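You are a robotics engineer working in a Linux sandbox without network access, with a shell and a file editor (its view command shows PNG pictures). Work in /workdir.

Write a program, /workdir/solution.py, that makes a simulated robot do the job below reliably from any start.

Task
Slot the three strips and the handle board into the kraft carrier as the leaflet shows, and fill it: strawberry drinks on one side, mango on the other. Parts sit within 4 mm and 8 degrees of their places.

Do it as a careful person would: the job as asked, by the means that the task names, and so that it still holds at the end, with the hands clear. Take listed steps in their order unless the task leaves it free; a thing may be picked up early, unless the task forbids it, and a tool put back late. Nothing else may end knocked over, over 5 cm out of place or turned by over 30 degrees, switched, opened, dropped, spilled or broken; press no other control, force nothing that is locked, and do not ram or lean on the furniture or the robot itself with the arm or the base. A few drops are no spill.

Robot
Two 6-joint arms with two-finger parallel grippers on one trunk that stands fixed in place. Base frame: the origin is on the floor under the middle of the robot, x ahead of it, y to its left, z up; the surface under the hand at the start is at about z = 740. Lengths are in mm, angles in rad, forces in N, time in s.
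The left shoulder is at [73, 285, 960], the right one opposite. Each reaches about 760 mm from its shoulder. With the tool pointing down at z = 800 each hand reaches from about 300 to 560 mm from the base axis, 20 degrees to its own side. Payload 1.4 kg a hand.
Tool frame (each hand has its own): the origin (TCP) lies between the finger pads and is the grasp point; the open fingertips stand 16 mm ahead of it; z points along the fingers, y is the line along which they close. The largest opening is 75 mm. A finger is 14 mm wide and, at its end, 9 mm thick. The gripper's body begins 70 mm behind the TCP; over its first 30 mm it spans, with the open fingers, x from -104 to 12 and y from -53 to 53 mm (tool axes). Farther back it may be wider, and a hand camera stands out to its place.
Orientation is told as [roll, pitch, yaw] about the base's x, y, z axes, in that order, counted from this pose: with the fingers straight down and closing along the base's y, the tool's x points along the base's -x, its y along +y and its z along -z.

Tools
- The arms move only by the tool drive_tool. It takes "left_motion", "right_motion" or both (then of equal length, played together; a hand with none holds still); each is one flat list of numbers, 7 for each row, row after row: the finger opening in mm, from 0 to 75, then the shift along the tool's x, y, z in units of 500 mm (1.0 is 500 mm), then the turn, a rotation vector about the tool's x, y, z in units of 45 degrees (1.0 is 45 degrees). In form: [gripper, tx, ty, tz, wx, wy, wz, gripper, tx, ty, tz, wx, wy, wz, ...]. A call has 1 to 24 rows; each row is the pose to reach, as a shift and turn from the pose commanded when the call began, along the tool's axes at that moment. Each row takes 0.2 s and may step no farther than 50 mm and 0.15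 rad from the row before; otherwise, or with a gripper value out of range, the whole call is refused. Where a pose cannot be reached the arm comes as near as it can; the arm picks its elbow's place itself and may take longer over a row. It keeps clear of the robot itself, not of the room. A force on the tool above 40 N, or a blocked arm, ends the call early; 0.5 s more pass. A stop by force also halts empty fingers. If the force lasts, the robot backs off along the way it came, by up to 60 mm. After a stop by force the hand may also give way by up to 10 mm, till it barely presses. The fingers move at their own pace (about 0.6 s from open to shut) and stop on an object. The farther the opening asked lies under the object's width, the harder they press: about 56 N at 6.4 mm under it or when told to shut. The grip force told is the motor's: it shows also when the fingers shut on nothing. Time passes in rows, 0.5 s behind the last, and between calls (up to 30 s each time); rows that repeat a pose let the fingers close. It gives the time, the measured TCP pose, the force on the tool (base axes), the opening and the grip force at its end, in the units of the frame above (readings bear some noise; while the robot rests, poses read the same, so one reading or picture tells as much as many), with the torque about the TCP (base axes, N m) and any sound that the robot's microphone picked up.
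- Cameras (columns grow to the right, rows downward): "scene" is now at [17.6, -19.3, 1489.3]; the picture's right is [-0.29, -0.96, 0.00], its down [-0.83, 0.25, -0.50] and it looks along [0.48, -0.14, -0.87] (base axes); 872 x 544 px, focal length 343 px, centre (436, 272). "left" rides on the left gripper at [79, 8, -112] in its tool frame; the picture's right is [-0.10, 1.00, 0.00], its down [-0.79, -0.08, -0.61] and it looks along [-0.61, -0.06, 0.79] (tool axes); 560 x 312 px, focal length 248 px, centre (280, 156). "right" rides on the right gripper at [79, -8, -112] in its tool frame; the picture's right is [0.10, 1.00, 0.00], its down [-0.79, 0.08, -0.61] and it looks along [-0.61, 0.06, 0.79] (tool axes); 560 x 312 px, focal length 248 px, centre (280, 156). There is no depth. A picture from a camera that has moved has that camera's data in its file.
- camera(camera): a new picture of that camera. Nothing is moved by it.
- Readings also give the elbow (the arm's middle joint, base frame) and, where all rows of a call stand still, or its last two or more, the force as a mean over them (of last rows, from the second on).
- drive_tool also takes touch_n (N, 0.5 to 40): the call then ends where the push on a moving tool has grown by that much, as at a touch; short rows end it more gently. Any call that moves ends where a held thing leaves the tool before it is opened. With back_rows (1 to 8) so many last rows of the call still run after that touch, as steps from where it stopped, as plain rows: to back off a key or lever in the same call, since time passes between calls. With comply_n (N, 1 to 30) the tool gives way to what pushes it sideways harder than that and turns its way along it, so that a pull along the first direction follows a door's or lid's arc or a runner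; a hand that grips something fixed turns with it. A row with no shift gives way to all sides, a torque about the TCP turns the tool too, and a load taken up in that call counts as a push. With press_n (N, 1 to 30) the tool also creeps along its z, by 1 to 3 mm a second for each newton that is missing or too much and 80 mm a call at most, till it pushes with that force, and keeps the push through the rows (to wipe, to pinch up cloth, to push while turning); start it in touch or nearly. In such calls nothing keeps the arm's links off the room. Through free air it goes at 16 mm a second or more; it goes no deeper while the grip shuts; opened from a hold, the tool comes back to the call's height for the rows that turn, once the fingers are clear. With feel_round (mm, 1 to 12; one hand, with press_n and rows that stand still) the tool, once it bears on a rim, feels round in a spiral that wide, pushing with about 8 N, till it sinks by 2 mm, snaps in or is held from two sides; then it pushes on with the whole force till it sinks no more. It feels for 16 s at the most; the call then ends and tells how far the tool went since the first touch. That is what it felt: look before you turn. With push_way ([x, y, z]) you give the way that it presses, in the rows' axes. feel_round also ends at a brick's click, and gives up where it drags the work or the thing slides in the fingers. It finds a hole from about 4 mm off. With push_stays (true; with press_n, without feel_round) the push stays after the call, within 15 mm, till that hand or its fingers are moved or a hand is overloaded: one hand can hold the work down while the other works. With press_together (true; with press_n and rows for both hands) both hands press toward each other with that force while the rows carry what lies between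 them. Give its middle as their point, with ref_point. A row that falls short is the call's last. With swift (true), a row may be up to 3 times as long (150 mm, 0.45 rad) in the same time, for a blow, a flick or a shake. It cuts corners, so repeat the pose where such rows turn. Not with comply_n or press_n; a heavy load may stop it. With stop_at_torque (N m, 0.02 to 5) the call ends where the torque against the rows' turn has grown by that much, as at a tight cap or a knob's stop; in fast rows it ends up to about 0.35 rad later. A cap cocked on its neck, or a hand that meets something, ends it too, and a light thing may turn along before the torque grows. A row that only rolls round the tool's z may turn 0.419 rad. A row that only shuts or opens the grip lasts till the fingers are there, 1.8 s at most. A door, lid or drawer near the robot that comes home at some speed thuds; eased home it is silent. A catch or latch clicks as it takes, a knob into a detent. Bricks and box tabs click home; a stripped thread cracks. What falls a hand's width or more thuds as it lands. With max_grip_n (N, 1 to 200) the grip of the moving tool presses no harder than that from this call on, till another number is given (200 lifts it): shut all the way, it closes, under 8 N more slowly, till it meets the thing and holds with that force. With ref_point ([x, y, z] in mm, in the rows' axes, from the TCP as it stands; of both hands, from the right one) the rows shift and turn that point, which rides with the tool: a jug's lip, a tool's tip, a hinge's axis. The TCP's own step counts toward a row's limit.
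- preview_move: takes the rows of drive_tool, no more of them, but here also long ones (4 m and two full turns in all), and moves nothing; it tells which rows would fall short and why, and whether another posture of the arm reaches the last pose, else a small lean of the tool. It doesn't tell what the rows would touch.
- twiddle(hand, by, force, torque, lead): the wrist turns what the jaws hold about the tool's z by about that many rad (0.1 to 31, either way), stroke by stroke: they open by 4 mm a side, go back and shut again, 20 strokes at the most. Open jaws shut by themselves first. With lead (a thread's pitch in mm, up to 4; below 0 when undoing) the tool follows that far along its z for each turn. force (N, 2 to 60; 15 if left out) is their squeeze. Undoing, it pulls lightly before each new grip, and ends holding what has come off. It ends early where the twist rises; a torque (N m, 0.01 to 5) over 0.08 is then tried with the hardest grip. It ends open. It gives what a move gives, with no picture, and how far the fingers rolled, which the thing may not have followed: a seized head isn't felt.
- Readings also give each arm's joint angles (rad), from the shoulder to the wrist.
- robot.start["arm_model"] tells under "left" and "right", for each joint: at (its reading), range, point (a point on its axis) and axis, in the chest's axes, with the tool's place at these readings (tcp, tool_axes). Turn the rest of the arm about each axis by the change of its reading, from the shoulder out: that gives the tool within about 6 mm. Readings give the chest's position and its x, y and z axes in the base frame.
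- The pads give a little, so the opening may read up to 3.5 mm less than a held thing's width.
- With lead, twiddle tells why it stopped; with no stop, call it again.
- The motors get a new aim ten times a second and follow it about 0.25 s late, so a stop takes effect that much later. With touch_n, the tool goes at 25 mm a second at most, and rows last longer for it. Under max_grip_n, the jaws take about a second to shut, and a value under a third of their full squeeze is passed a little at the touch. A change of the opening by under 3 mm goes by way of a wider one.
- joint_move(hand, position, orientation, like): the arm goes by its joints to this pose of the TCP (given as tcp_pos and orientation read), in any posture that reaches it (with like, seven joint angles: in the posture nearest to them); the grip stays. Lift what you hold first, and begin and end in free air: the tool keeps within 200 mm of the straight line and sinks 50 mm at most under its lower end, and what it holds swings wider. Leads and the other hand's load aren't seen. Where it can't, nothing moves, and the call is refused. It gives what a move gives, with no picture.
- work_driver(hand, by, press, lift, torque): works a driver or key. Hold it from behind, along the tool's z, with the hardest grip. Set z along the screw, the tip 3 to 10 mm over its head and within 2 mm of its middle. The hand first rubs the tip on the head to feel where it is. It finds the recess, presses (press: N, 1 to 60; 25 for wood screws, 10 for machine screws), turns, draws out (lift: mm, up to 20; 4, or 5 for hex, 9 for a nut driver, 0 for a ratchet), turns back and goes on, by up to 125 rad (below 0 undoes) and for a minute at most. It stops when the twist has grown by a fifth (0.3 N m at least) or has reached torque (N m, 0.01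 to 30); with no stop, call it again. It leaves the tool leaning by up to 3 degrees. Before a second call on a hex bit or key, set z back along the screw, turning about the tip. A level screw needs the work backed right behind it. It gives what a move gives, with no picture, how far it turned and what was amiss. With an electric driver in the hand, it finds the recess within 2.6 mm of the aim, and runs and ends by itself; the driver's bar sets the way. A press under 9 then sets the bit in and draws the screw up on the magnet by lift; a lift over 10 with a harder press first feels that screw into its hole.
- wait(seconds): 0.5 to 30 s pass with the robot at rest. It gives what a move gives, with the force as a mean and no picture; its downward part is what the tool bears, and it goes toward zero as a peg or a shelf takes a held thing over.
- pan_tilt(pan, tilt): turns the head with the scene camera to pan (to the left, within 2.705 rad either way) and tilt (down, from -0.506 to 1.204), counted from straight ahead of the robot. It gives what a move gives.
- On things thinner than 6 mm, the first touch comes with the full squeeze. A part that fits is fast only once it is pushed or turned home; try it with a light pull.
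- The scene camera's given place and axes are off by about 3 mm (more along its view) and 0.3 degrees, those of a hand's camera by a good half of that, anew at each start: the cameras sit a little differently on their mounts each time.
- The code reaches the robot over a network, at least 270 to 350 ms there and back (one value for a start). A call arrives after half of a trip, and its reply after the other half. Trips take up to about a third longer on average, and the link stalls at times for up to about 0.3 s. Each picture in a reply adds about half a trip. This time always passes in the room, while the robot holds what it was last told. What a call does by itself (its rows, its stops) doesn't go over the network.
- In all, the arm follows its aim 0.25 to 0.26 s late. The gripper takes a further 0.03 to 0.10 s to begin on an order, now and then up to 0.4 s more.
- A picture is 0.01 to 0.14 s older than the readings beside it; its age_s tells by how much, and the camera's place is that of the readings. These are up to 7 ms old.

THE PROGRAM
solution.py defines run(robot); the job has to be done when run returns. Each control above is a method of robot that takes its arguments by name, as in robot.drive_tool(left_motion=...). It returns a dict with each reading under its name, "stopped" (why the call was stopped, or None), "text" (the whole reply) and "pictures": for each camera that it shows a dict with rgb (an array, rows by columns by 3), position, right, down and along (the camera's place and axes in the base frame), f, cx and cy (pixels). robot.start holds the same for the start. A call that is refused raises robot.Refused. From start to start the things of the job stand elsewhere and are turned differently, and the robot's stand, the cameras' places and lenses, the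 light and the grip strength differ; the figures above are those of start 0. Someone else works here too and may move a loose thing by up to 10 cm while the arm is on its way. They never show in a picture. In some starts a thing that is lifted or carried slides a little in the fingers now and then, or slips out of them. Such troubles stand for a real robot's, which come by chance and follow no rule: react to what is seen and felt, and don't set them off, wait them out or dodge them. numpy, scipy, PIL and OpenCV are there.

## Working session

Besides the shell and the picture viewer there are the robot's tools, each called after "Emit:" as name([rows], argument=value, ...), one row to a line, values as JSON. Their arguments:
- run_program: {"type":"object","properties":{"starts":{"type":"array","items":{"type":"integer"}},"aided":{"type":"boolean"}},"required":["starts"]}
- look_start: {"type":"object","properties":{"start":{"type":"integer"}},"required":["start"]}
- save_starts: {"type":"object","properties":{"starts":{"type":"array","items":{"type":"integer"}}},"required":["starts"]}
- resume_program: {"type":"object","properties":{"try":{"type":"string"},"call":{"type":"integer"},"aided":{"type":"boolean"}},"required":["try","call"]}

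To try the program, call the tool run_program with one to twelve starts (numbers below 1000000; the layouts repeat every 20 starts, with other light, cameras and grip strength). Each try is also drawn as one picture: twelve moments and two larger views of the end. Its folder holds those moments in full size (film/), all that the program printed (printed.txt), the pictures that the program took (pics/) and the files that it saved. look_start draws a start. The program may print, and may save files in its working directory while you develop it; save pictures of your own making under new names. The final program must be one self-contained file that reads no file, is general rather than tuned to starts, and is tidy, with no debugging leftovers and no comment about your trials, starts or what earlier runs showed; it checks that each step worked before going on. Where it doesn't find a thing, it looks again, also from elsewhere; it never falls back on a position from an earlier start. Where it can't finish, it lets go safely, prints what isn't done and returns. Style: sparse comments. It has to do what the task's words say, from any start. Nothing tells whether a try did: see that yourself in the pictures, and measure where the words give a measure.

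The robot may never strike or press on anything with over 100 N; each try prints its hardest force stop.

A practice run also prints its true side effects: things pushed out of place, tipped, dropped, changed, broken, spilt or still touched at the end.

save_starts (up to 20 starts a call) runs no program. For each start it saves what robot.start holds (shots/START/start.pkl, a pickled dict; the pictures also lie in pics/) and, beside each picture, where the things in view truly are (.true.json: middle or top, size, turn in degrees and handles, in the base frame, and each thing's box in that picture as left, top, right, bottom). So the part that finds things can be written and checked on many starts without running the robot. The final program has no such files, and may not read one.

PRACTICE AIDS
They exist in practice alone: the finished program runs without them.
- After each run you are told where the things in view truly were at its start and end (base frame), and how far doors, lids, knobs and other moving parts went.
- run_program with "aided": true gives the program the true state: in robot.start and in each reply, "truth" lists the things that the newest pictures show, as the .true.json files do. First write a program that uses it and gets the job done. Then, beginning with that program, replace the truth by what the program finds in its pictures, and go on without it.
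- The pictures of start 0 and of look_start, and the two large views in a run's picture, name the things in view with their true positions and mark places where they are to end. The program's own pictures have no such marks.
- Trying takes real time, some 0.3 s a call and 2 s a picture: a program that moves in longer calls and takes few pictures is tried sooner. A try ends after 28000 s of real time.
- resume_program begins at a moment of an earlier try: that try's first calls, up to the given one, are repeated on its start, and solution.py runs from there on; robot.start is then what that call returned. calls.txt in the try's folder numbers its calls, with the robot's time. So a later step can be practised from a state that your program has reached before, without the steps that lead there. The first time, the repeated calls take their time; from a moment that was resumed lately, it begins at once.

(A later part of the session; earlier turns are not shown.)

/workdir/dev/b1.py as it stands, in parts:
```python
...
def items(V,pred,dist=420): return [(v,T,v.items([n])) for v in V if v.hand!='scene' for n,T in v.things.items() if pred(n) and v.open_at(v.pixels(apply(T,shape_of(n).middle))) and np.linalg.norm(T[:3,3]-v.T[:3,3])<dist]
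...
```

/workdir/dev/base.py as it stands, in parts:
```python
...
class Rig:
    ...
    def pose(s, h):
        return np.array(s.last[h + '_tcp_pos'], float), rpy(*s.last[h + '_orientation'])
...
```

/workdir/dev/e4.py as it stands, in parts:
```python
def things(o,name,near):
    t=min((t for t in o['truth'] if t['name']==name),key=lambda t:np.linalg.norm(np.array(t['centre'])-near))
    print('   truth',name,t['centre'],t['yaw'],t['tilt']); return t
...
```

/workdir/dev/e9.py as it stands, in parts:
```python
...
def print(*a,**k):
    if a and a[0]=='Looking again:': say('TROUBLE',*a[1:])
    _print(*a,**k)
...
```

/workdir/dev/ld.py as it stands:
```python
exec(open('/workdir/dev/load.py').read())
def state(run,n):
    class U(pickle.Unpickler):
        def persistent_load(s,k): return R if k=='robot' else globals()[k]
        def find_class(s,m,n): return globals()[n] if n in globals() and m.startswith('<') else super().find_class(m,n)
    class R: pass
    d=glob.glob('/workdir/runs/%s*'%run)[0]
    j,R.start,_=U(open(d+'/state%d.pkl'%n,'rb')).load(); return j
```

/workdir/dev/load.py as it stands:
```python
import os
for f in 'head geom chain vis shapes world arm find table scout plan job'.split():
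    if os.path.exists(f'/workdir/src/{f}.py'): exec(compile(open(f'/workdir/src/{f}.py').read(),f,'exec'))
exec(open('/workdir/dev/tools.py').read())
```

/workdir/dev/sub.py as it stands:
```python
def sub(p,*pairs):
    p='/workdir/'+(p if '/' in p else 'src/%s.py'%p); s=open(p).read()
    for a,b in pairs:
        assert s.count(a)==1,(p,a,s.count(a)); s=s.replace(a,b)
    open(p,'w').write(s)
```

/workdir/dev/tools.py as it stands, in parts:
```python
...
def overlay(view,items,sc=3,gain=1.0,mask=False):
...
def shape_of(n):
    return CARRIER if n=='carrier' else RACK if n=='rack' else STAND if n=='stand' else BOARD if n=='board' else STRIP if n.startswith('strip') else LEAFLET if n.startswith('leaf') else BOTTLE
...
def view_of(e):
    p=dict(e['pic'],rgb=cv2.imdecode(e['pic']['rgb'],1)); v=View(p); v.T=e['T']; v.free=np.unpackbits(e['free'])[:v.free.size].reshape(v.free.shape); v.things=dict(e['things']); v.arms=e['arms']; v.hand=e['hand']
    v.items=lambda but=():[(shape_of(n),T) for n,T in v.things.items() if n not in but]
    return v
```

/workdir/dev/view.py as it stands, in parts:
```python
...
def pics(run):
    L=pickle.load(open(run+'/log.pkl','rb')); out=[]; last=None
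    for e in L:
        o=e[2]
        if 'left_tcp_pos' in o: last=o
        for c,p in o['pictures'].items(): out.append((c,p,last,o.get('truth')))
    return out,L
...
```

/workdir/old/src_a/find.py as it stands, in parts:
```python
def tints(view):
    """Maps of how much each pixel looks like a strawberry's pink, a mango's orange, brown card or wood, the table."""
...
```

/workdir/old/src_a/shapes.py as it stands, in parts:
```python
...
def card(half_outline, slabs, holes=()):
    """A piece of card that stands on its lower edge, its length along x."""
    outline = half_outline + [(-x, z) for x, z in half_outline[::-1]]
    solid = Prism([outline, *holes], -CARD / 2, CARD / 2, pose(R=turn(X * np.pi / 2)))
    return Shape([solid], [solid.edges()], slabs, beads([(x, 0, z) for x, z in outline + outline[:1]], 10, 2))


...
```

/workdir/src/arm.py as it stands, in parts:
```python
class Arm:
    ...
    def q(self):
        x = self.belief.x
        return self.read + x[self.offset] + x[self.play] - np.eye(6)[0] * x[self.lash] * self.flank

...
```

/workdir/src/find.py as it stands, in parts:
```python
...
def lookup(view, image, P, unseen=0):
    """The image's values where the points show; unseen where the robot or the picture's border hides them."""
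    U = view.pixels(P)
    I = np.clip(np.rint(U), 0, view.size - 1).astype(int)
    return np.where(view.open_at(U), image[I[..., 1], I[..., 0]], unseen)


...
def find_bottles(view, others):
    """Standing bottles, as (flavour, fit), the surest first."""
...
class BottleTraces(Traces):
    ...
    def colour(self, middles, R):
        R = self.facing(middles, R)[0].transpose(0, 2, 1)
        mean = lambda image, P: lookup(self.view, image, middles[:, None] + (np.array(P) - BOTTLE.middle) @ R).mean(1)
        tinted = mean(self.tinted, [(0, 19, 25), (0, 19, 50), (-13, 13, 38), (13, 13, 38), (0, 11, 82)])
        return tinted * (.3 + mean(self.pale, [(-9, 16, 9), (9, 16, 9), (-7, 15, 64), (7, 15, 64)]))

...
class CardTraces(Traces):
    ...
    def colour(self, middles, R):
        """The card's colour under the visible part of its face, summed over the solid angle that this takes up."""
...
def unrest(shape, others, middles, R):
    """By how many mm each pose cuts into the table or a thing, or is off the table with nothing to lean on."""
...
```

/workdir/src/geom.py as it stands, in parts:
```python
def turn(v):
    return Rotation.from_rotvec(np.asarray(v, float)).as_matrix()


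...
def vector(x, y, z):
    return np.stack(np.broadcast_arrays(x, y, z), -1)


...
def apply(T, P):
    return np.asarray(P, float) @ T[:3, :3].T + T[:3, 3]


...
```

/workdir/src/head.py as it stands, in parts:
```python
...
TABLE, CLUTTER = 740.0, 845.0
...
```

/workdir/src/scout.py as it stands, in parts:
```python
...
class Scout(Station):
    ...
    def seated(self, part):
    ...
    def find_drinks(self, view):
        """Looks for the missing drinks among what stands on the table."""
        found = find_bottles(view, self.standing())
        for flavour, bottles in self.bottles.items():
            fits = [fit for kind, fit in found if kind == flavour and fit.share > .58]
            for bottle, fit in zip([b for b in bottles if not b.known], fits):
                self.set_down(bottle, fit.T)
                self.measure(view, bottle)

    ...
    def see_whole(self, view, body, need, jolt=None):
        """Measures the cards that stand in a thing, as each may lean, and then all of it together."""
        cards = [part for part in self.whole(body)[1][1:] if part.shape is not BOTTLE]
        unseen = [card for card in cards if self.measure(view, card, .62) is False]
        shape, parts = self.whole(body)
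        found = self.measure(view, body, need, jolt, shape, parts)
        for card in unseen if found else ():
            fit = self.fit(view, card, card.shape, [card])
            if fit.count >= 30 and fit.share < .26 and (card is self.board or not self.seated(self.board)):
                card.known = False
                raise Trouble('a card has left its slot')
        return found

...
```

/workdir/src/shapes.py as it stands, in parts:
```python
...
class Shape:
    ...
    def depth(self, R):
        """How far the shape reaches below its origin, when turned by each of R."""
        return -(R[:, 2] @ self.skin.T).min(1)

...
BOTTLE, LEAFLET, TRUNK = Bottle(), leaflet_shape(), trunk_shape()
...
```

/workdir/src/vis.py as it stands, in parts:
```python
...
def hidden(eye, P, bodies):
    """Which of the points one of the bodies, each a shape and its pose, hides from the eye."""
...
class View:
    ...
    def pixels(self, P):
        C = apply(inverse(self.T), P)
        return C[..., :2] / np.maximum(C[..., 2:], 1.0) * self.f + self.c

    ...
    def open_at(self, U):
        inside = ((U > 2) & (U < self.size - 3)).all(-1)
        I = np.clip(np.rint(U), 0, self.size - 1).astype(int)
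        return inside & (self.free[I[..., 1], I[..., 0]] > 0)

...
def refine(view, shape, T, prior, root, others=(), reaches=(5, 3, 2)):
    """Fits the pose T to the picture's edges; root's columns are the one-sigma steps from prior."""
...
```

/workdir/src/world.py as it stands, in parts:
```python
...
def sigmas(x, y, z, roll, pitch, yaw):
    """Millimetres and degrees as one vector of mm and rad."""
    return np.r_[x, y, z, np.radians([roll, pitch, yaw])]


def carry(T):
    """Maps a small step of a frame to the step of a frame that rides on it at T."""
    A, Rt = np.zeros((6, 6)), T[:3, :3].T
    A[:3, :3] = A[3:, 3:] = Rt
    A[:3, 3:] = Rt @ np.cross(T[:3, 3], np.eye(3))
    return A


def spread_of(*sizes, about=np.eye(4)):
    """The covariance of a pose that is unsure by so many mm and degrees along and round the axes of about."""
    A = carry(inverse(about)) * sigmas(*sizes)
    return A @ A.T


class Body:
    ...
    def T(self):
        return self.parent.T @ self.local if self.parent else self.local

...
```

```bash
cd /workdir && cat > dev/v6.py <<'E'
import sys,pickle,glob,numpy as np
P=pickle.load(open(glob.glob('/workdir/runs/%s*'%sys.argv[1])[0]+'/pics.pkl','rb'))
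last=None
for k,e in enumerate(P):
    for t in e['truth'] or []:
        if t['name'].startswith('kraft'):
            c=np.r_[t['centre'][:2],t['yaw']]
            if last is None or np.abs(c-last).max()>2.5: print(k,e['hand'],e['call'],c); last=c
E
python dev/v6.py 059_start274; echo; python dev/v6.py 059_start268; cat src/find.py | sed -n 150,349p
```

```text
0 scene 5 [ 309. -100.  -90.]
50 scene 184 [ 341. -117.  -93.]
62 right 221 [ 345. -114.  -94.]
69 right 249 [ 345. -117.  -94.]

0 scene 5 [ 442.   12. -104.]
60 right 191 [ 439.   16. -104.]
107 scene 400 [443.  39. -97.]
107 scene 400 [ 395. -705.  -90.]
108 right 402 [443.  39. -97.]

    def __init__(self, view, things):
        spots, top = on_table(grid(self.LOW, self.HIGH, self.PITCH)), table_top(view)
        as_map = lambda values: values.reshape((self.HIGH - self.LOW)[::-1] // self.PITCH + 1).astype(np.uint8)
        foreign = top * (view.tints['table'] < .15) * (1 - silhouettes(view, things))
        foreign = as_map(lookup(view, foreign, spots, 1) * ~hidden(view.T[:3, 3], spots, things[:1]))
        free = 1 - cv2.morphologyEx(foreign, cv2.MORPH_OPEN, np.ones((3, 3)))
        firm = np.maximum.accumulate(as_map(lookup(view, top, spots)), 1)
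        self.to_clutter, self.to_edge = (cv2.distanceTransform(m, cv2.DIST_L2, 5) * self.PITCH for m in (free, firm))

    def cells(self, P):
        return tuple(np.rint((np.clip(P[:, :2], self.LOW, self.HIGH) - self.LOW) / self.PITCH).astype(int).T[::-1])

    def gap(self, P):
        return np.hypot(self.to_clutter[self.cells(P)], np.maximum(P[:, 2] - CLUTTER, 0))

    def inland(self, P):
        """How far the points are from an edge that a thing could fall over."""
        return self.to_edge[self.cells(P)]


def depths(view, things):
    """For each pixel, how far away the nearest of the things is, and whether that is a card."""
    far, card = np.full(view.free.shape, 1e4, np.float32), np.zeros_like(view.free)
    for shape, T in things:
        rows, columns = np.nonzero(silhouettes(view, [(shape, T)]))
        eye, rays = apply(inverse(T), view.T[:3, 3]), view.rays(np.c_[columns, rows]) @ T[:3, :3] + 1e-9
        for box in shape.slabs:
            half = box[3:6] + box[6] * np.array([.8, .8, 0])
            ends = (box[:3] - eye + np.array([[-half], [half]])) / rays
            enter = ends.min(0).max(1)
            hit = enter < np.minimum(ends.max(0).min(1), far[rows, columns])
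            far[rows[hit], columns[hit]], card[rows[hit], columns[hit]] = enter[hit], shape in (STRIP, BOARD)
    return far, card


class Traces:
    """The edges and colours in a picture that could come from a missing part rather than from the other things."""

    def __init__(self, view, shape, tint, others):
        self.view = view = view.halved() if view.T[2, 3] < TABLE + 450 else view
        self.shape, self.others, self.marks = shape, others, outline(shape, shape.middle + Y * 400)
        known = np.zeros(view.free.shape, np.float32)
        for k, (other, T) in enumerate(others):
            mid, half = view.marks(other, T, others[:k] + others[k + 1:])
            ends = view.pixels(apply(T, np.stack([mid - 1.25 * half, mid + 1.25 * half], 1)))
            cv2.polylines(known, list(np.rint(ends).astype(np.int32)), False, 1, 2)
        self.edges = view.slopes * view.free * (1 - .7 * known)
        self.tinted = view.tints[tint] * view.free

    def in_reach(self, P):
        leaflets = [other for other in self.others if other[0] is LEAFLET]
        return ((P[:, :2] > NEAR) & (P[:, :2] < FAR)).all(1) & ~hidden(self.view.T[:3, 3], P, leaflets)

    def scattered(self, count, random, propped):
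        """Random middles and turns, flat on the table or propped; each middle is on the ray of a tinted pixel."""
        view, shape, U = self.view, self.shape, np.argwhere(self.tinted > .25)[:, ::-1]
        weights = self.in_reach(view.on_level(U, TABLE + 20)) * self.tinted[U[:, 1], U[:, 0]].astype(float) ** 2
        if not weights.any():
            return None
        U = random.choice(U, count, p=weights / weights.sum()) + random.normal(0, 1.2, (count, 2))
        sometimes = lambda share, low, high: random.uniform(low, high, count) * (random.random(count) < share) * propped
        on_edge = random.integers(4, size=count) * np.pi / 2 + sometimes(.4, -.8, .8)
        R = Rotation.from_euler('ZXZ', np.c_[random.uniform(0, 2 * np.pi, count), sometimes(.85, -1.6, 1.6), on_edge])
        R = R.as_matrix() @ turn(X * np.pi / 2)
        return view.on_level(U, TABLE + shape.depth(R) + R[:, 2] @ shape.middle + sometimes(.6, 0, 60)), R

    def contour(self, middles, R):
        """How much of the part's outline the picture shows, for each of these poses."""
        view, (mid, half) = self.view, self.marks
        turned = (R.transpose(0, 2, 1) @ view.T[:3, :3]).astype(np.float32)
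        C = apply(inverse(view.T), middles).astype(np.float32)[:, None]
        C = C + (mid - self.shape.middle).astype(np.float32) @ turned
        values, sizes = edge_values(view, self.edges, C, half.astype(np.float32) @ turned)
        return (values * sizes).sum(1)


class BottleTraces(Traces):
    def __init__(self, view, shape, tint, others):
        super().__init__(view, shape, tint, others)
        self.tinted *= 1 - .5 * silhouettes(self.view, [other for other in others if other[0] is BOTTLE])
        self.pale = (1 - self.view.tints[tint]) * (1 - self.view.tints['table'])

    def facing(self, middles, R):
        """The turns with y toward the camera, and how squarely each shows its side."""
        x = np.cross(unit(self.view.T[:3, 3] - middles), R[:, :, 2])
        return np.stack([unit(x), np.cross(R[:, :, 2], unit(x)), R[:, :, 2]], 2), np.linalg.norm(x, axis=1)

    def colour(self, middles, R):
        R = self.facing(middles, R)[0].transpose(0, 2, 1)
        mean = lambda image, P: lookup(self.view, image, middles[:, None] + (np.array(P) - BOTTLE.middle) @ R).mean(1)
        tinted = mean(self.tinted, [(0, 19, 25), (0, 19, 50), (-13, 13, 38), (13, 13, 38), (0, 11, 82)])
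        return tinted * (.3 + mean(self.pale, [(-9, 16, 9), (9, 16, 9), (-7, 15, 64), (7, 15, 64)]))

    def likeness(self, middles, R):
        turned, side = self.facing(middles, R)
        return self.contour(middles, turned) * side * (.2 + self.colour(middles, R))


class CardTraces(Traces):
    def __init__(self, view, shape, tint, others):
        super().__init__(view, shape, tint, others)
        view, self.face = self.view, shape.face - shape.middle
        self.far, cards = depths(view, others)
        ground = view.on_level(grid((0, 0), view.size - 1, 1), TABLE + 20)
        plain = self.in_reach(ground).reshape(cards.shape) * table_top(view) * (1 - cv2.dilate(cards, np.ones((3, 3))))
        self.evidence = cv2.GaussianBlur(self.tinted * (1.1 + .9 * plain) - view.free, (0, 0), .6).astype(np.float32)
        self.tinted = cv2.blur(self.tinted * plain, (5, 5))

    def colour(self, middles, R):
        """The card's colour under the visible part of its face, summed over the solid angle that this takes up."""
        P = middles[:, None] + self.face @ R.transpose(0, 2, 1)
        away, U = P - self.view.T[:3, 3], np.rint(self.view.pixels(P))
        distance, I = np.linalg.norm(away, axis=2), np.clip(U, 0, self.view.size - 1).astype(int)
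        seen = (I == U).all(2) & (distance < self.far[I[..., 1], I[..., 0]] + 3)
        size = (np.abs(away @ R[:, :, 1:2])[..., 0] / distance + .05) * ((self.view.T[2, 3] - TABLE) / distance) ** 2
        return (self.evidence[I[..., 1], I[..., 0]] * seen * size).mean(1)

    def likeness(self, middles, R):
        return self.colour(middles, R) + .25 * self.contour(middles, R) / self.shape.radius


def unrest(shape, others, middles, R):
    """By how many mm each pose cuts into the table or a thing, or is off the table with nothing to lean on."""
    balls = shape.balls[::1 if shape is BOTTLE else 2]
    P = (middles[:, None] + (balls[:, :3] - shape.middle) @ R.transpose(0, 2, 1)).reshape(-1, 3)
    room = np.full(len(P), 30.0)
    for other, T in others:
        near = np.abs(apply(inverse(T), P) - other.box[0]) < other.box[1] + 30
        near = near[:, 0] & near[:, 1] & near[:, 2]
        room[near] = np.minimum(room[near], gap(other, T, P[near]))
    room = room.reshape(len(middles), -1)
    inside, room = 1.5 * np.maximum((room == 0).sum(1) - 4, 0), room.min(1) - balls[0, 3]
    height = middles[:, 2] - R[:, 2] @ shape.middle - shape.depth(R) - TABLE
    slant = 30 * (np.abs(R[:, 2, 2]) if shape is BOTTLE else np.hypot(R[:, 0, 1], R[:, 1, 1]))
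    loose = np.minimum(np.abs(height) + slant, room)
    return np.maximum(-height - 2, 0) + np.maximum(-room - 5, 0) + inside + np.maximum(loose - 4, 0)


def likely_poses(traces, random):
    """Poses of the missing part over the table top that suit the pictures, each from another hill of the score."""
    shape, others, overview, found = traces[0].shape, traces[0].others, traces[0].view, []
    top = table_top(overview)

    def score(p, R):
        there = lookup(overview, top, on_table(p[:, :2]), 1) * traces[0].in_reach(p)
        return there * sum(each.likeness(p, R) for each in traces) * np.exp(-.04 * unrest(shape, others, p, R))

    for each in traces:
        for p, R in filter(None, [each.scattered(30000 if shape is BOTTLE else 8000, random, k > 0) for k in range(3)]):
            keep = np.argsort(-each.colour(p, R))[:len(p) // 6]
            keep = keep[np.argsort(-each.likeness(p[keep], R[keep]))[:2000]]
            keep = keep[np.argsort(-score(p[keep], R[keep]))[:30 if shape is BOTTLE else 12]]
            found += zip(p[keep], R[keep])
    if not found:
        return []
    p, R = map(np.array, zip(*found))
    for sigma in np.geomspace(3.5, .8, 7) if shape is BOTTLE else np.geomspace(6, .8, 14):
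        steps = random.normal(0, sigma, (len(p), 30, 6)) * (np.arange(30) > 0)[:, None]
        p = (p[:, None] + steps[..., :3]).reshape(-1, 3)
        R = (turn(steps[..., 3:].reshape(-1, 3) / shape.radius).reshape(-1, 30, 3, 3) @ R[:, None]).reshape(-1, 3, 3)
        values = score(p, R)
        best = values.reshape(-1, 30).argmax(1) + np.arange(0, len(p), 30)
        p, R, values = p[best], R[best], values[best]
    poses = []
    while len(poses) < 12 and values.max() > 0:
        i = values.argmax()
        poses.append(pose(p[i] - R[i] @ shape.middle, R[i]))
        values[(np.linalg.norm(p - p[i], axis=1) < 12) & (R[:, :, 2] @ R[i, :, 2] > .92)] = 0
    return poses


def find_fallen(views, shape, tint, others, guesses, random):
    """A part in whatever pose suits all the views best; returns its fit to the last of them."""
    root = carry(pose(-shape.middle)) * sigmas(1.5, 1.5, 1.5, 2, 2, 2)
    tints = [cv2.dilate(view.tints[tint], np.ones((5, 5))) for view in views]
    traces = [(BottleTraces if shape is BOTTLE else CardTraces)(view, shape, tint, others) for view in views]

    def judged(T):
        total = 0
        for view in views:
            fit = refine(view, shape, T, T, root, others, (3, 2))
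            T, total = fit.T, total + fit.score * (fit.count > 0)
        middle, R = apply(T, [shape.middle]), T[None, :3, :3]
        if shape is BOTTLE:
            spot = apply(T, CAP_TOP) if T[2, 2] > .9 else middle
            tinted = max(lookup(view, image, spot).mean() for view, image in zip(views, tints)) >= .6
        else:
            colour = sum(each.colour(middle, R)[0] for each in traces)
            tinted, total = colour > .08 * (len(views) > 1), total + 60 * colour
        strain = unrest(shape, others, middle, R)[0]
        if not tinted or strain > (9 if len(views) > 1 else 20):
            return -1e3, Fit(T)
        return total - strain - .12 * (T[2, 3] - shape.depth(R)[0] - TABLE), fit

    poses = [*guesses, *likely_poses(traces[:1] + traces[1:][-2:], random)]
    results = sorted(map(judged, poses), key=lambda result: -result[0])[:3]
    reverse = pose(shape.middle, turn(Y * np.pi)) @ pose(-shape.middle)
    results += [judged(T) for _, fit in results for T in (fit.T, fit.T @ reverse)]
    return max(results, key=lambda result: result[0], default=(0, Fit(np.eye(4))))[1]
```

```bash
cd /workdir && sed -n 1,150p src/find.py | grep -n -A48 'def capped'; awk '/DUMP \[-40.4/,0' runs/059_start268/trace.txt | cut -c1-150 | head -24; cat > dev/v7.py <<'E'
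exec(open('/workdir/dev/ld.py').read())
ims=[]
for run,k in (('059_start274',45),('059_start268',int(sys.argv[1]))):
    v=view_of(pics('/workdir/runs/'+run)[k]); im=overlay(v,[b for b in v.items() if b[0] is BOTTLE],sc=4)
    u=(v.pixels(v.things['carrier'][:3,3]+(60,-80,0))*4).astype(int)
    ims.append(im[max(u[1]-330,0):max(u[1]-330,0)+600,max(u[0]-450,0):max(u[0]-450,0)+900,::-1]); print({n:T[:2,3] for n,T in v.things.items() if n[0] in 'sm' and len(n)==2})
cv2.imwrite('/workdir/tmp/v.png',np.hstack(ims))
E
python dev/v7.py $(awk '/DUMP \[-40.4/,0' runs/059_start268/trace.txt | grep -m1 'look .* scene' | awk '{print $2}')
```

```text
104:def capped(view, flavour, T, others=()):
105-    """How much of the cap of a bottle at T has its colour, or is hidden by the others."""
106-    P = apply(T, CAP_TOP)
107-    return np.maximum(lookup(view, view.tints[flavour], P), hidden(view.T[:3, 3], P, others)).mean()
108-
109-
110-def find_bottles(view, others):
111-    """Standing bottles, as (flavour, fit), the surest first."""
112-    spots, colours, found = open_spots(view, NEAR, FAR, 2.5, others), view.tints, []
113-    if not len(spots):
114-        return []
115-    base = on_table(spots)
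116-    toward = unit((view.T[:3, 3] - base) * (1, 1, 0))
117-    for flavour in FLAVOURS:
118-        cap = lookup(view, colours[flavour], base[:, None] + CAP_TOP).mean(1)
119-        shoulder = lookup(view, colours[flavour], base + 17.5 * toward + Z * 63)
120-        label = lookup(view, cv2.blur(colours[flavour], (3, 3)), base + 19 * toward + Z * 46)
121-        score = cap - .3 * shoulder + .2 * label - (cap < .6)
122-        for _ in range(24):
123-            i = score.argmax()
124-            if score[i] < .5:
125-                break
126-            score[np.linalg.norm(spots - spots[i], axis=1) < 12] = -1
127-            T = flat(*spots[i], 0)
128-            fit = refine(view, BOTTLE, T, T, loose_root(3, .01), others, (3, 2))
129-            if capped(view, flavour, fit.T) > .6:
130-                found.append((flavour, fit))
131-    single = []
132-    for flavour, fit in sorted(found, key=lambda f: -f[1].score):
133-        if all(np.linalg.norm(fit.T[:2, 3] - other.T[:2, 3]) > 33 for _, other in single):
134-            single.append((flavour, fit))
135-    return single
136-
137-
138-def silhouettes(view, things):
139-    """The mask of the pixels that the things cover."""
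140-    mask = np.zeros_like(view.free)
141-    for shape, T in things:
142-        if shape is not TRUNK and apply(inverse(view.T) @ T, shape.skin)[:, 2].min() > 15:
143-            cv2.fillConvexPoly(mask, cv2.convexHull(np.rint(view.pixels(apply(T, shape.skin))).astype(np.int32)), 1)
144-    return mask
145-
146-
147-class Clutter:
148-    """Where the table ends and where it holds something other than the known things, by a picture from the head."""
149-    LOW, HIGH, PITCH = np.array([170, -700]), np.array([720, 450]), 5
150-
==== DUMP [-40.4  22.9  67. ] [0.4 0.  0.9]
  jaws right 38.8 -> 38.3
  slide right [469.1  13.9 939.5] err [1.1 1.2 2.3] 0.6° F [0.1, -0.2, -0.6] w 38.3
  jaws right 0 -> 0.1
TROUBLE dumped
CHECKPOINT 368 cpu 161
  jaws left 34.0 -> 34.2
  jaws right 0.0 -> 0.1
  jaws right 36.8 -> 37.1
 travel right [ 235. -410.  985.] yaw -23 tilt 6 miss 4.2
 look 102 scene call 373
     carrier ok 0.76/267 [-0.82 -0.43 0.22 | 0.0 0.0 0.4]
     rack ok 0.82/39 [0.05 -0.06 -0.11 | -0.0 -0.0 0.2]
     stand ok 0.84/29 [-0.11 0.31 0.02 | -0.0 0.0 0.3]
     m1 ok 0.82/46 [-0.02 0.01 0.01 | -0.0 -0.0 -0.0]
     m2 ok 0.79/49 [0.00 -0.01 0.02 | -0.0 -0.0 -0.0]
     m3 ok 0.80/46 [0.02 -0.01 -0.05 | -0.0 -0.0 0.0]
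     m0 ok 0.64/36 0.55/37 [1.62 1.06 -0.01 | 0.0 0.0 0.0]
CHECKPOINT 373 cpu 164
==== PICK m1 right span 24.8 at [-3.  -0.8 90. ] z [ 0.2  0.1 -1. ] y [-0.2  1.  -0. ]
 travel right [ 426.5 -208.7  885.1] yaw 14 tilt 14 miss 2.8
 look 103 right call 375
     locate ok 0.66/617 [0.09 0.02 -0.12 | 0.0 0.0 0.0]
     m1 ok 0.90/77 [0.18 -0.56 0.15 | -0.1 -0.0 -0.0]
{'s0': array([ 258.17, -268.85]), 's1': array([387.95, -14.81]), 's2': array([ 464.28, -234.27]), 's3': array([ 411.96, -108.62]), 'm0': array([ 395.98, -211.95]), 'm1': array([ 399.33, -363.09]), 'm2': array([ 323.93, -326.91]), 'm3': array([ 409.91, -287.32])}
{'s0': array([412.16, -44.67]), 's1': array([442.22,  81.51]), 's2': array([421.4 ,  -2.37]), 's3': array([431.22,  39.79]), 'm0': array([503.17, -59.83]), 'm1': array([ 429.54, -208.04]), 'm2': array([ 365.34, -196.46]), 'm3': array([553.54, -64.41])}
```

View /workdir/tmp/v.png

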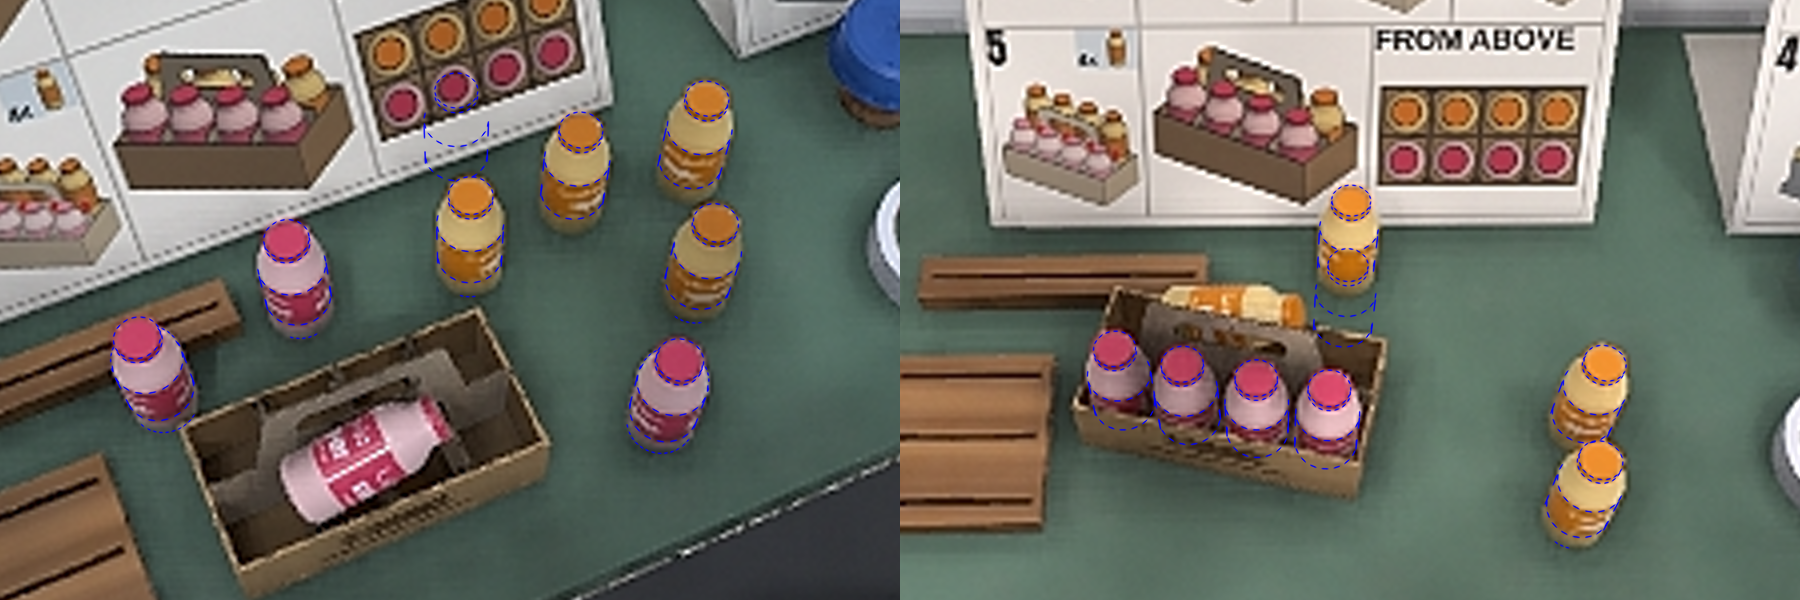

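```bash
cd /workdir && grep -n 'CAP_TOP' src/*.py | head -3; sed -n 1,30p src/find.py; nproc; cat > dev/v8.py <<'E'
exec(open('/workdir/dev/ld.py').read())
from multiprocessing import Pool
def labelled(view,flavour,T,others=()):
    a=np.arctan2(*(view.T[:3,3]-T[:3,3])[1::-1])+np.linspace(-1,1,7)[:,None]
    P=T[:3,3]+vector(19*np.cos(a),19*np.sin(a),np.linspace(24,52,5)).reshape(-1,3)
    h=hidden(view.T[:3,3],P,others)|~view.open_at(view.pixels(P)).astype(bool)
    t=lookup(view,view.tints[flavour],P)
    return np.maximum(t,h).mean(), h.mean()
def job(d):
    try: P=pics(d)
    except Exception: return []
    out=[]
    ks=[k for k,e in enumerate(P) if e['truth'] and e['hand']=='scene']
    hs=[k for k,e in enumerate(P) if e['truth'] and e['hand']!='scene']
    for k in ks[:5]+hs[:2]+hs[40:200:40]:
        e=P[k]; v=view_of(e)
        tr=[(t['name'].split()[0],np.array(t['centre'])) for q in (e,P[ks[0]]) for t in q['truth'] if t['name'].endswith('drink')]
        loose=[n for n,T in v.things.items() if shape_of(n) is BOTTLE and T[2,3]<742 and T[2,2]>.98]
        for but in (loose,[]):
            others=[(TRUNK,np.eye(4))]+v.items(but)
            f=[(fl,fit) for fl,fit in find_bottles(v,others) if fit.share>.58]
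            for fl,fit in f:
                true=any(n==fl and np.linalg.norm(c[:2]-fit.T[:2,3])<22 and abs(c[2]-782)<2 for n,c in tr)
                out.append((d[-12:],k,e['hand'],fl,true,bool(but),fit.share,*labelled(v,fl,fit.T,others+[(BOTTLE,g.T) for _,g in f if g is not fit]),fit.T[:2,3]))
    return out
if __name__=='__main__':
    ds=sorted(glob.glob('/workdir/runs/05[5-9]*')+glob.glob('/workdir/runs/04[4-9]*'))
    r=sum(Pool(4).map(job,ds),[]); pickle.dump(r,open('/workdir/tmp/lab.pkl','wb'))
    for scene in (True,False):
        T=[x for x in r if x[4] and (x[2]=='scene')==scene]; F=[x for x in r if not x[4] and (x[2]=='scene')==scene]
        print('scene',scene,len(T),len(F),'true label pct',np.percentile([x[7] for x in T],[0,1,5,25,50]),'share',np.percentile([x[6] for x in T],[0,1,5,25,50]))
        for x in sorted(T,key=lambda x:x[7])[:6]: print(' T',x[:4],np.array(x[6:9]),x[9])
        for x in sorted(F,key=lambda x:-x[7])[:45]: print(' F',x[:4],x[5],np.array(x[6:9]),x[9])
E
time OMP_NUM_THREADS=1 OPENBLAS_NUM_THREADS=1 python dev/v8.py
```

```text
src/find.py:101:CAP_TOP = np.array([(0, 0, 84), (7, 0, 84), (-7, 0, 84), (0, 7, 84), (0, -7, 84)], float)
src/find.py:106:    P = apply(T, CAP_TOP)
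src/find.py:118:        cap = lookup(view, colours[flavour], base[:, None] + CAP_TOP).mean(1)


def grid(low, high, spacing):
    return np.stack(np.meshgrid(*(np.arange(a, b + 1, spacing) for a, b in zip(low, high))), -1).reshape(-1, 2)


def lookup(view, image, P, unseen=0):
    """The image's values where the points show; unseen where the robot or the picture's border hides them."""
    U = view.pixels(P)
    I = np.clip(np.rint(U), 0, view.size - 1).astype(int)
    return np.where(view.open_at(U), image[I[..., 1], I[..., 0]], unseen)


def on_table(spots, height=0.0):
    return np.c_[spots, np.full(len(spots), TABLE + height)]


def loose_root(shift=4.0, angle=3.0):
    return np.diag(sigmas(shift, shift, 2, .4, .4, angle))


def edge_values(view, maps, C, H):
    """For marks with middles C and half spans H in the camera's frame: the maps' values there, and their sizes."""
    U = C[..., :2] / np.maximum(C[..., 2:], 1)
    t = H[..., :2] - U * H[..., 2:]
    kind = np.rint(np.arctan2(t[..., 0], -t[..., 1]) / np.pi * 12).astype(int) % 12
    I = np.clip(np.rint(U * view.f + view.c), 0, view.size - 1).astype(int)
    return maps[kind, I[..., 1], I[..., 0]] * ((I > 0) & (I < view.size - 1)).all(-1), np.hypot(t[..., 0], t[..., 1])


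2multiprocessing.pool.RemoteTraceback: 
"""
Traceback (most recent call last):
  File "/workdir/dev/v8.py", line 17, in job
    tr=[(t['name'].split()[0],np.array(t['centre'])) for q in (e,P[ks[0]]) for t in q['truth'] if t['name'].endswith('drink')]
                                                                   ~~^^^
IndexError: list index out of range
"""

The above exception was the direct cause of the following exception:

Traceback (most recent call last):
  File "/workdir/dev/v8.py", line 28, in <module>
    r=sum(Pool(4).map(job,ds),[]); pickle.dump(r,open('/workdir/tmp/lab.pkl','wb'))
          ~~~~~~~~~~~^^^^^^^^
IndexError: list index out of range

real	1m45.290s
user	3m18.832s
sys	0m2.486s
```

```bash
cd /workdir && sed -i "s/for q in (e,P\[ks\[0\]\])/for q in [e]+[P[i] for i in ks[:1]]/; s/Pool(4)/Pool(2)/" dev/v8.py && time OMP_NUM_THREADS=1 OPENBLAS_NUM_THREADS=1 python dev/v8.py
```

```text
scene True 841 10 true label pct [0.   0.02 0.05 0.26 0.41] share [0.69 0.72 0.74 0.78 0.82]
 T ('058_start223', 0, 'scene', 'strawberry') [0.84 0.   0.  ] [216.97 -18.96]
 T ('/047_start63', 0, 'scene', 'strawberry') [0.78 0.   0.  ] [220.87 -22.03]
 T ('/047_start63', 20, 'scene', 'strawberry') [0.79 0.   0.  ] [226.44 -25.9 ]
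 T ('059_start263', 58, 'scene', 'strawberry') [0.85 0.01 0.  ] [227.31 -24.44]
 T ('059_start263', 0, 'scene', 'strawberry') [0.82 0.01 0.  ] [224.22 -19.57]
 T ('059_start263', 55, 'scene', 'strawberry') [0.83 0.01 0.  ] [228.01 -24.43]
 F ('058_start220', 0, 'scene', 'strawberry') False [0.66 0.8  0.8 ] [ 560.37 -192.49]
 F ('058_start220', 26, 'scene', 'strawberry') False [0.62 0.8  0.8 ] [ 565.91 -196.62]
 F ('059_start268', 102, 'scene', 'mango') True [0.59 0.37 0.37] [501.59 -60.88]
 F ('059_start274', 57, 'scene', 'strawberry') False [0.6  0.29 0.29] [ 464.47 -264.62]
 F ('059_start274', 63, 'scene', 'strawberry') False [0.59 0.14 0.14] [ 464.87 -295.92]
 F ('059_start274', 45, 'scene', 'strawberry') True [0.59 0.   0.  ] [ 464.08 -233.22]
 F ('059_start274', 45, 'scene', 'strawberry') False [0.63 0.   0.  ] [ 465.03 -202.38]
 F ('059_start274', 50, 'scene', 'strawberry') True [0.59 0.   0.  ] [ 464.15 -263.85]
 F ('059_start274', 57, 'scene', 'strawberry') True [0.59 0.   0.  ] [ 463.97 -233.31]
 F ('059_start274', 57, 'scene', 'strawberry') False [0.62 0.   0.  ] [ 465.31 -200.59]
scene False 215 19 true label pct [0.06 0.08 0.2  0.48 0.6 ] share [0.59 0.6  0.63 0.7  0.79]
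 T ('059_start268', 41, 'right', 'mango') [0.89 0.06 0.  ] [ 474.07 -284.84]
 T ('/044_start61', 44, 'left', 'mango') [0.75 0.07 0.  ] [ 401.15 -157.16]
 T ('058_start251', 82, 'right', 'mango') [0.66 0.08 0.  ] [ 387.8  -267.97]
 T ('058_start237', 2, 'left', 'mango') [0.64 0.09 0.  ] [283.07   9.76]
 T ('058_start232', 136, 'right', 'mango') [0.76 0.1  0.  ] [ 344.72 -309.46]
 T ('058_start228', 84, 'right', 'mango') [0.86 0.12 0.  ] [ 363.68 -198.13]
 F ('/046_start62', 85, 'left', 'strawberry') True [0.63 1.   1.  ] [550.26  39.71]
 F ('/046_start62', 85, 'left', 'strawberry') False [0.63 1.   1.  ] [550.26  39.71]
 F ('/047_start62', 83, 'left', 'mango') True [0.92 1.   1.  ] [510.74 -58.87]
 F ('/047_start62', 83, 'left', 'mango') False [0.92 1.   1.  ] [510.74 -58.87]
 F ('055_start231', 82, 'right', 'strawberry') True [0.71 1.   1.  ] [552.93 -89.97]
 F ('055_start231', 82, 'right', 'strawberry') False [0.71 1.   1.  ] [552.93 -89.97]
 F ('058_start223', 41, 'left', 'strawberry') True [0.7 1.  1. ] [ 395.2  -121.72]
 F ('058_start223', 41, 'left', 'strawberry') False [0.7 1.  1. ] [ 395.2  -121.72]
 F ('058_start232', 136, 'right', 'strawberry') True [0.91 1.   1.  ] [ 441.19 -312.72]
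 F ('058_start232', 136, 'right', 'strawberry') False [0.91 1.   1.  ] [ 441.19 -312.72]
 F ('058_start235', 124, 'right', 'mango') False [0.85 1.   1.  ] [ 385.4  -182.56]
 F ('058_start235', 124, 'right', 'mango') False [0.85 1.   1.  ] [ 385.4  -182.56]
 F ('/047_start62', 83, 'left', 'mango') True [0.58 0.94 0.94] [491.31 -25.28]
 F ('/047_start62', 83, 'left', 'mango') False [0.58 0.94 0.94] [491.31 -25.28]
 F ('055_start231', 42, 'right', 'strawberry') False [0.6  0.89 0.89] [ 506.27 -157.54]
 F ('058_start254', 84, 'left', 'mango') False [0.63 0.87 0.63] [ 393.11 -262.17]
 F ('055_start231', 42, 'right', 'strawberry') True [0.61 0.86 0.86] [509.88 -76.25]
 F ('055_start231', 42, 'right', 'strawberry') False [0.61 0.86 0.86] [509.88 -76.25]
 F ('058_start254', 84, 'left', 'mango') True [0.62 0.81 0.51] [ 394.93 -264.99]
real	2m7.689s
user	3m34.044s
sys	0m1.656s
```

```bash
cd /workdir && sed -i "s/,fit.T\[:2,3\]))/,fit.T[:2,3],fit.count,fit.score))/" dev/v8.py && OMP_NUM_THREADS=1 OPENBLAS_NUM_THREADS=1 python dev/v8.py >/dev/null; python - <<'E'
import pickle,numpy as np
np.set_printoptions(suppress=True,precision=2)
r=pickle.load(open('/workdir/tmp/lab.pkl','rb'))
for scene in (True,False):
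    T=[x for x in r if x[4] and (x[2]=='scene')==scene]; F=[x for x in r if not x[4] and (x[2]=='scene')==scene]
    print('count',np.percentile([x[10] for x in T],[0,1,5,25,50]),'score',np.percentile([x[11] for x in T],[0,1,5,25,50]))
    for x in F: print(x[:4],round(x[6],2),x[9],x[10],round(x[11],1))
E
```

```text
count [35.  39.4 45.  49.  63. ] score [16.02 18.47 20.55 23.84 29.78]
('058_start220', 0, 'scene', 'strawberry') 0.66 [ 560.37 -192.49] 35 12.4
('058_start220', 26, 'scene', 'strawberry') 0.62 [ 565.91 -196.62] 33 10.4
('059_start268', 102, 'scene', 'mango') 0.59 [501.59 -60.88] 37 9.4
('059_start274', 45, 'scene', 'strawberry') 0.59 [ 464.08 -233.22] 45 12.8
('059_start274', 45, 'scene', 'strawberry') 0.63 [ 465.03 -202.38] 40 13.3
('059_start274', 50, 'scene', 'strawberry') 0.59 [ 464.15 -263.85] 46 12.9
('059_start274', 57, 'scene', 'strawberry') 0.59 [ 463.97 -233.31] 45 13.0
('059_start274', 57, 'scene', 'strawberry') 0.62 [ 465.31 -200.59] 41 12.9
('059_start274', 57, 'scene', 'strawberry') 0.6 [ 464.47 -264.62] 37 10.9
('059_start274', 63, 'scene', 'strawberry') 0.59 [ 464.87 -295.92] 44 12.1
count [13.   32.14 52.7  64.   74.  ] score [ 6.86 13.81 20.1  26.69 32.73]
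('/046_start62', 85, 'left', 'strawberry') 0.63 [550.26  39.71] 10 3.0
('/046_start62', 85, 'left', 'strawberry') 0.63 [550.26  39.71] 10 3.0
('/047_start62', 83, 'left', 'mango') 0.92 [510.74 -58.87] 4 2.2
('/047_start62', 83, 'left', 'mango') 0.58 [491.31 -25.28] 5 1.3
('/047_start62', 83, 'left', 'mango') 0.92 [510.74 -58.87] 4 2.2
('/047_start62', 83, 'left', 'mango') 0.58 [491.31 -25.28] 5 1.3
('055_start231', 42, 'right', 'strawberry') 0.61 [509.88 -76.25] 27 8.3
('055_start231', 42, 'right', 'strawberry') 0.6 [ 506.27 -157.54] 33 9.0
('055_start231', 42, 'right', 'strawberry') 0.61 [509.88 -76.25] 27 8.3
('055_start231', 82, 'right', 'strawberry') 0.71 [552.93 -89.97] 6 2.4
('055_start231', 82, 'right', 'strawberry') 0.71 [552.93 -89.97] 6 2.4
('058_start223', 41, 'left', 'strawberry') 0.7 [ 395.2  -121.72] 12 4.3
('058_start223', 41, 'left', 'strawberry') 0.7 [ 395.2  -121.72] 12 4.3
('058_start232', 136, 'right', 'strawberry') 0.91 [ 441.19 -312.72] 4 2.3
('058_start232', 136, 'right', 'strawberry') 0.91 [ 441.19 -312.72] 4 2.3
('058_start235', 124, 'right', 'mango') 0.85 [ 385.4  -182.56] 14 7.3
('058_start235', 124, 'right', 'mango') 0.85 [ 385.4  -182.56] 14 7.3
('058_start254', 84, 'left', 'mango') 0.62 [ 394.93 -264.99] 20 6.3
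('058_start254', 84, 'left', 'mango') 0.63 [ 393.11 -262.17] 20 6.5
```

```bash
cd /workdir && python - <<'E'
exec(open('dev/sub.py').read())
sub('scout',("if kind == flavour and fit.share > .58]","if kind == flavour and fit.share > .65 and fit.score > 14.5]"),
("""            fit = self.fit(view, card, card.shape, [card])
            if fit.count >= 30 and fit.share < .26 and (card is self.board or not self.seated(self.board)):
""","""            fit = self.fit(view, card, card.shape, [card], spread_of(1, 1, 1, 2, .5, .5) * self.seated(self.board))
            if fit.count >= 30 and fit.share < .26 and (card is self.board or not self.seated(self.board)):
"""))
E
cat > dev/v9.py <<'E'
exec(open('/workdir/dev/ld.py').read())
d='/workdir/runs/059_start260'; P=pics(d); F=pickle.load(open(d+'/falls.pkl','rb'))
f=F[1]; views=[]
for k,T in zip(f['looks'],f['Ts']):
    v=view_of(P[k]); v.T=T; views.append(v)
others=[(globals()[s],T) for s,T in f['others']]; shape=BOTTLE
root = carry(pose(-shape.middle)) * sigmas(1.5, 1.5, 1.5, 2, 2, 2)
reverse = pose(shape.middle, turn(Y * np.pi)) @ pose(-shape.middle)
Ts=[f['T'],f['T']@reverse,F[0]['T'],F[2]['T']]
for T in Ts:
    for rep in range(2):
        s=[]
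        for v in views:
            fit=refine(v,shape,T,T,root,others,(3,2)); T=fit.T; s+=[fit.score,fit.share]
        m,R=apply(T,[shape.middle]),T[None,:3,:3]
        print(m[0],T[:3,2],np.array(s),'strain',unrest(shape,others,m,R),'h',T[2,3]-shape.depth(R)[0]-TABLE,'col',[BottleTraces(v,shape,f['tint'],others).colour(m,R) for v in views])
ims=[overlay(views[1],[(BOTTLE,T)],sc=2)[...,::-1] for T in (Ts[0],Ts[2])]
cv2.imwrite('/workdir/tmp/v.png',np.vstack(ims))
E
python dev/v9.py
```

```text
[375.6  -59.46 814.44] [-0.   -0.95 -0.3 ] [13.3   0.66 22.27  0.57] strain [3.81] h 49.91159143356106 col [array([0.2], dtype=float32), array([0.16], dtype=float32)]
[375.54 -59.73 814.64] [-0.   -0.95 -0.3 ] [13.28  0.66 22.34  0.57] strain [3.8] h 50.15227801110018 col [array([0.18], dtype=float32), array([0.16], dtype=float32)]
[375.49 -58.11 815.39] [-0.    0.95  0.32] [ 3.    0.4  17.26  0.54] strain [5.73] h 45.08969280789404 col [array([0.], dtype=float32), array([0.], dtype=float32)]
[375.52 -57.76 815.39] [-0.01  0.94  0.34] [ 5.14  0.45 17.94  0.54] strain [5.87] h 44.51098585229204 col [array([0.], dtype=float32), array([0.], dtype=float32)]
[372.99 -51.78 820.79] [0.04 0.95 0.3 ] [21.96  0.82 -4.47  0.25] strain [0.] h 51.17017258387091 col [array([0.44], dtype=float32), array([0.6], dtype=float32)]
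[372.96 -51.81 820.72] [0.04 0.95 0.31] [21.82  0.82 -3.78  0.26] strain [0.] h 50.69541721691178 col [array([0.44], dtype=float32), array([0.67], dtype=float32)]
[375.88 -44.83 817.06] [-0.05  0.8   0.6 ] [7.25 0.51 1.55 0.33] strain [3.02] h 38.12730497679911 col [array([0.51], dtype=float32), array([0.42], dtype=float32)]
[376.08 -46.34 815.14] [-0.03  0.88  0.48] [13.54  0.62  0.81  0.41] strain [2.18] h 39.942367201643606 col [array([0.78], dtype=float32), array([0.42], dtype=float32)]
```

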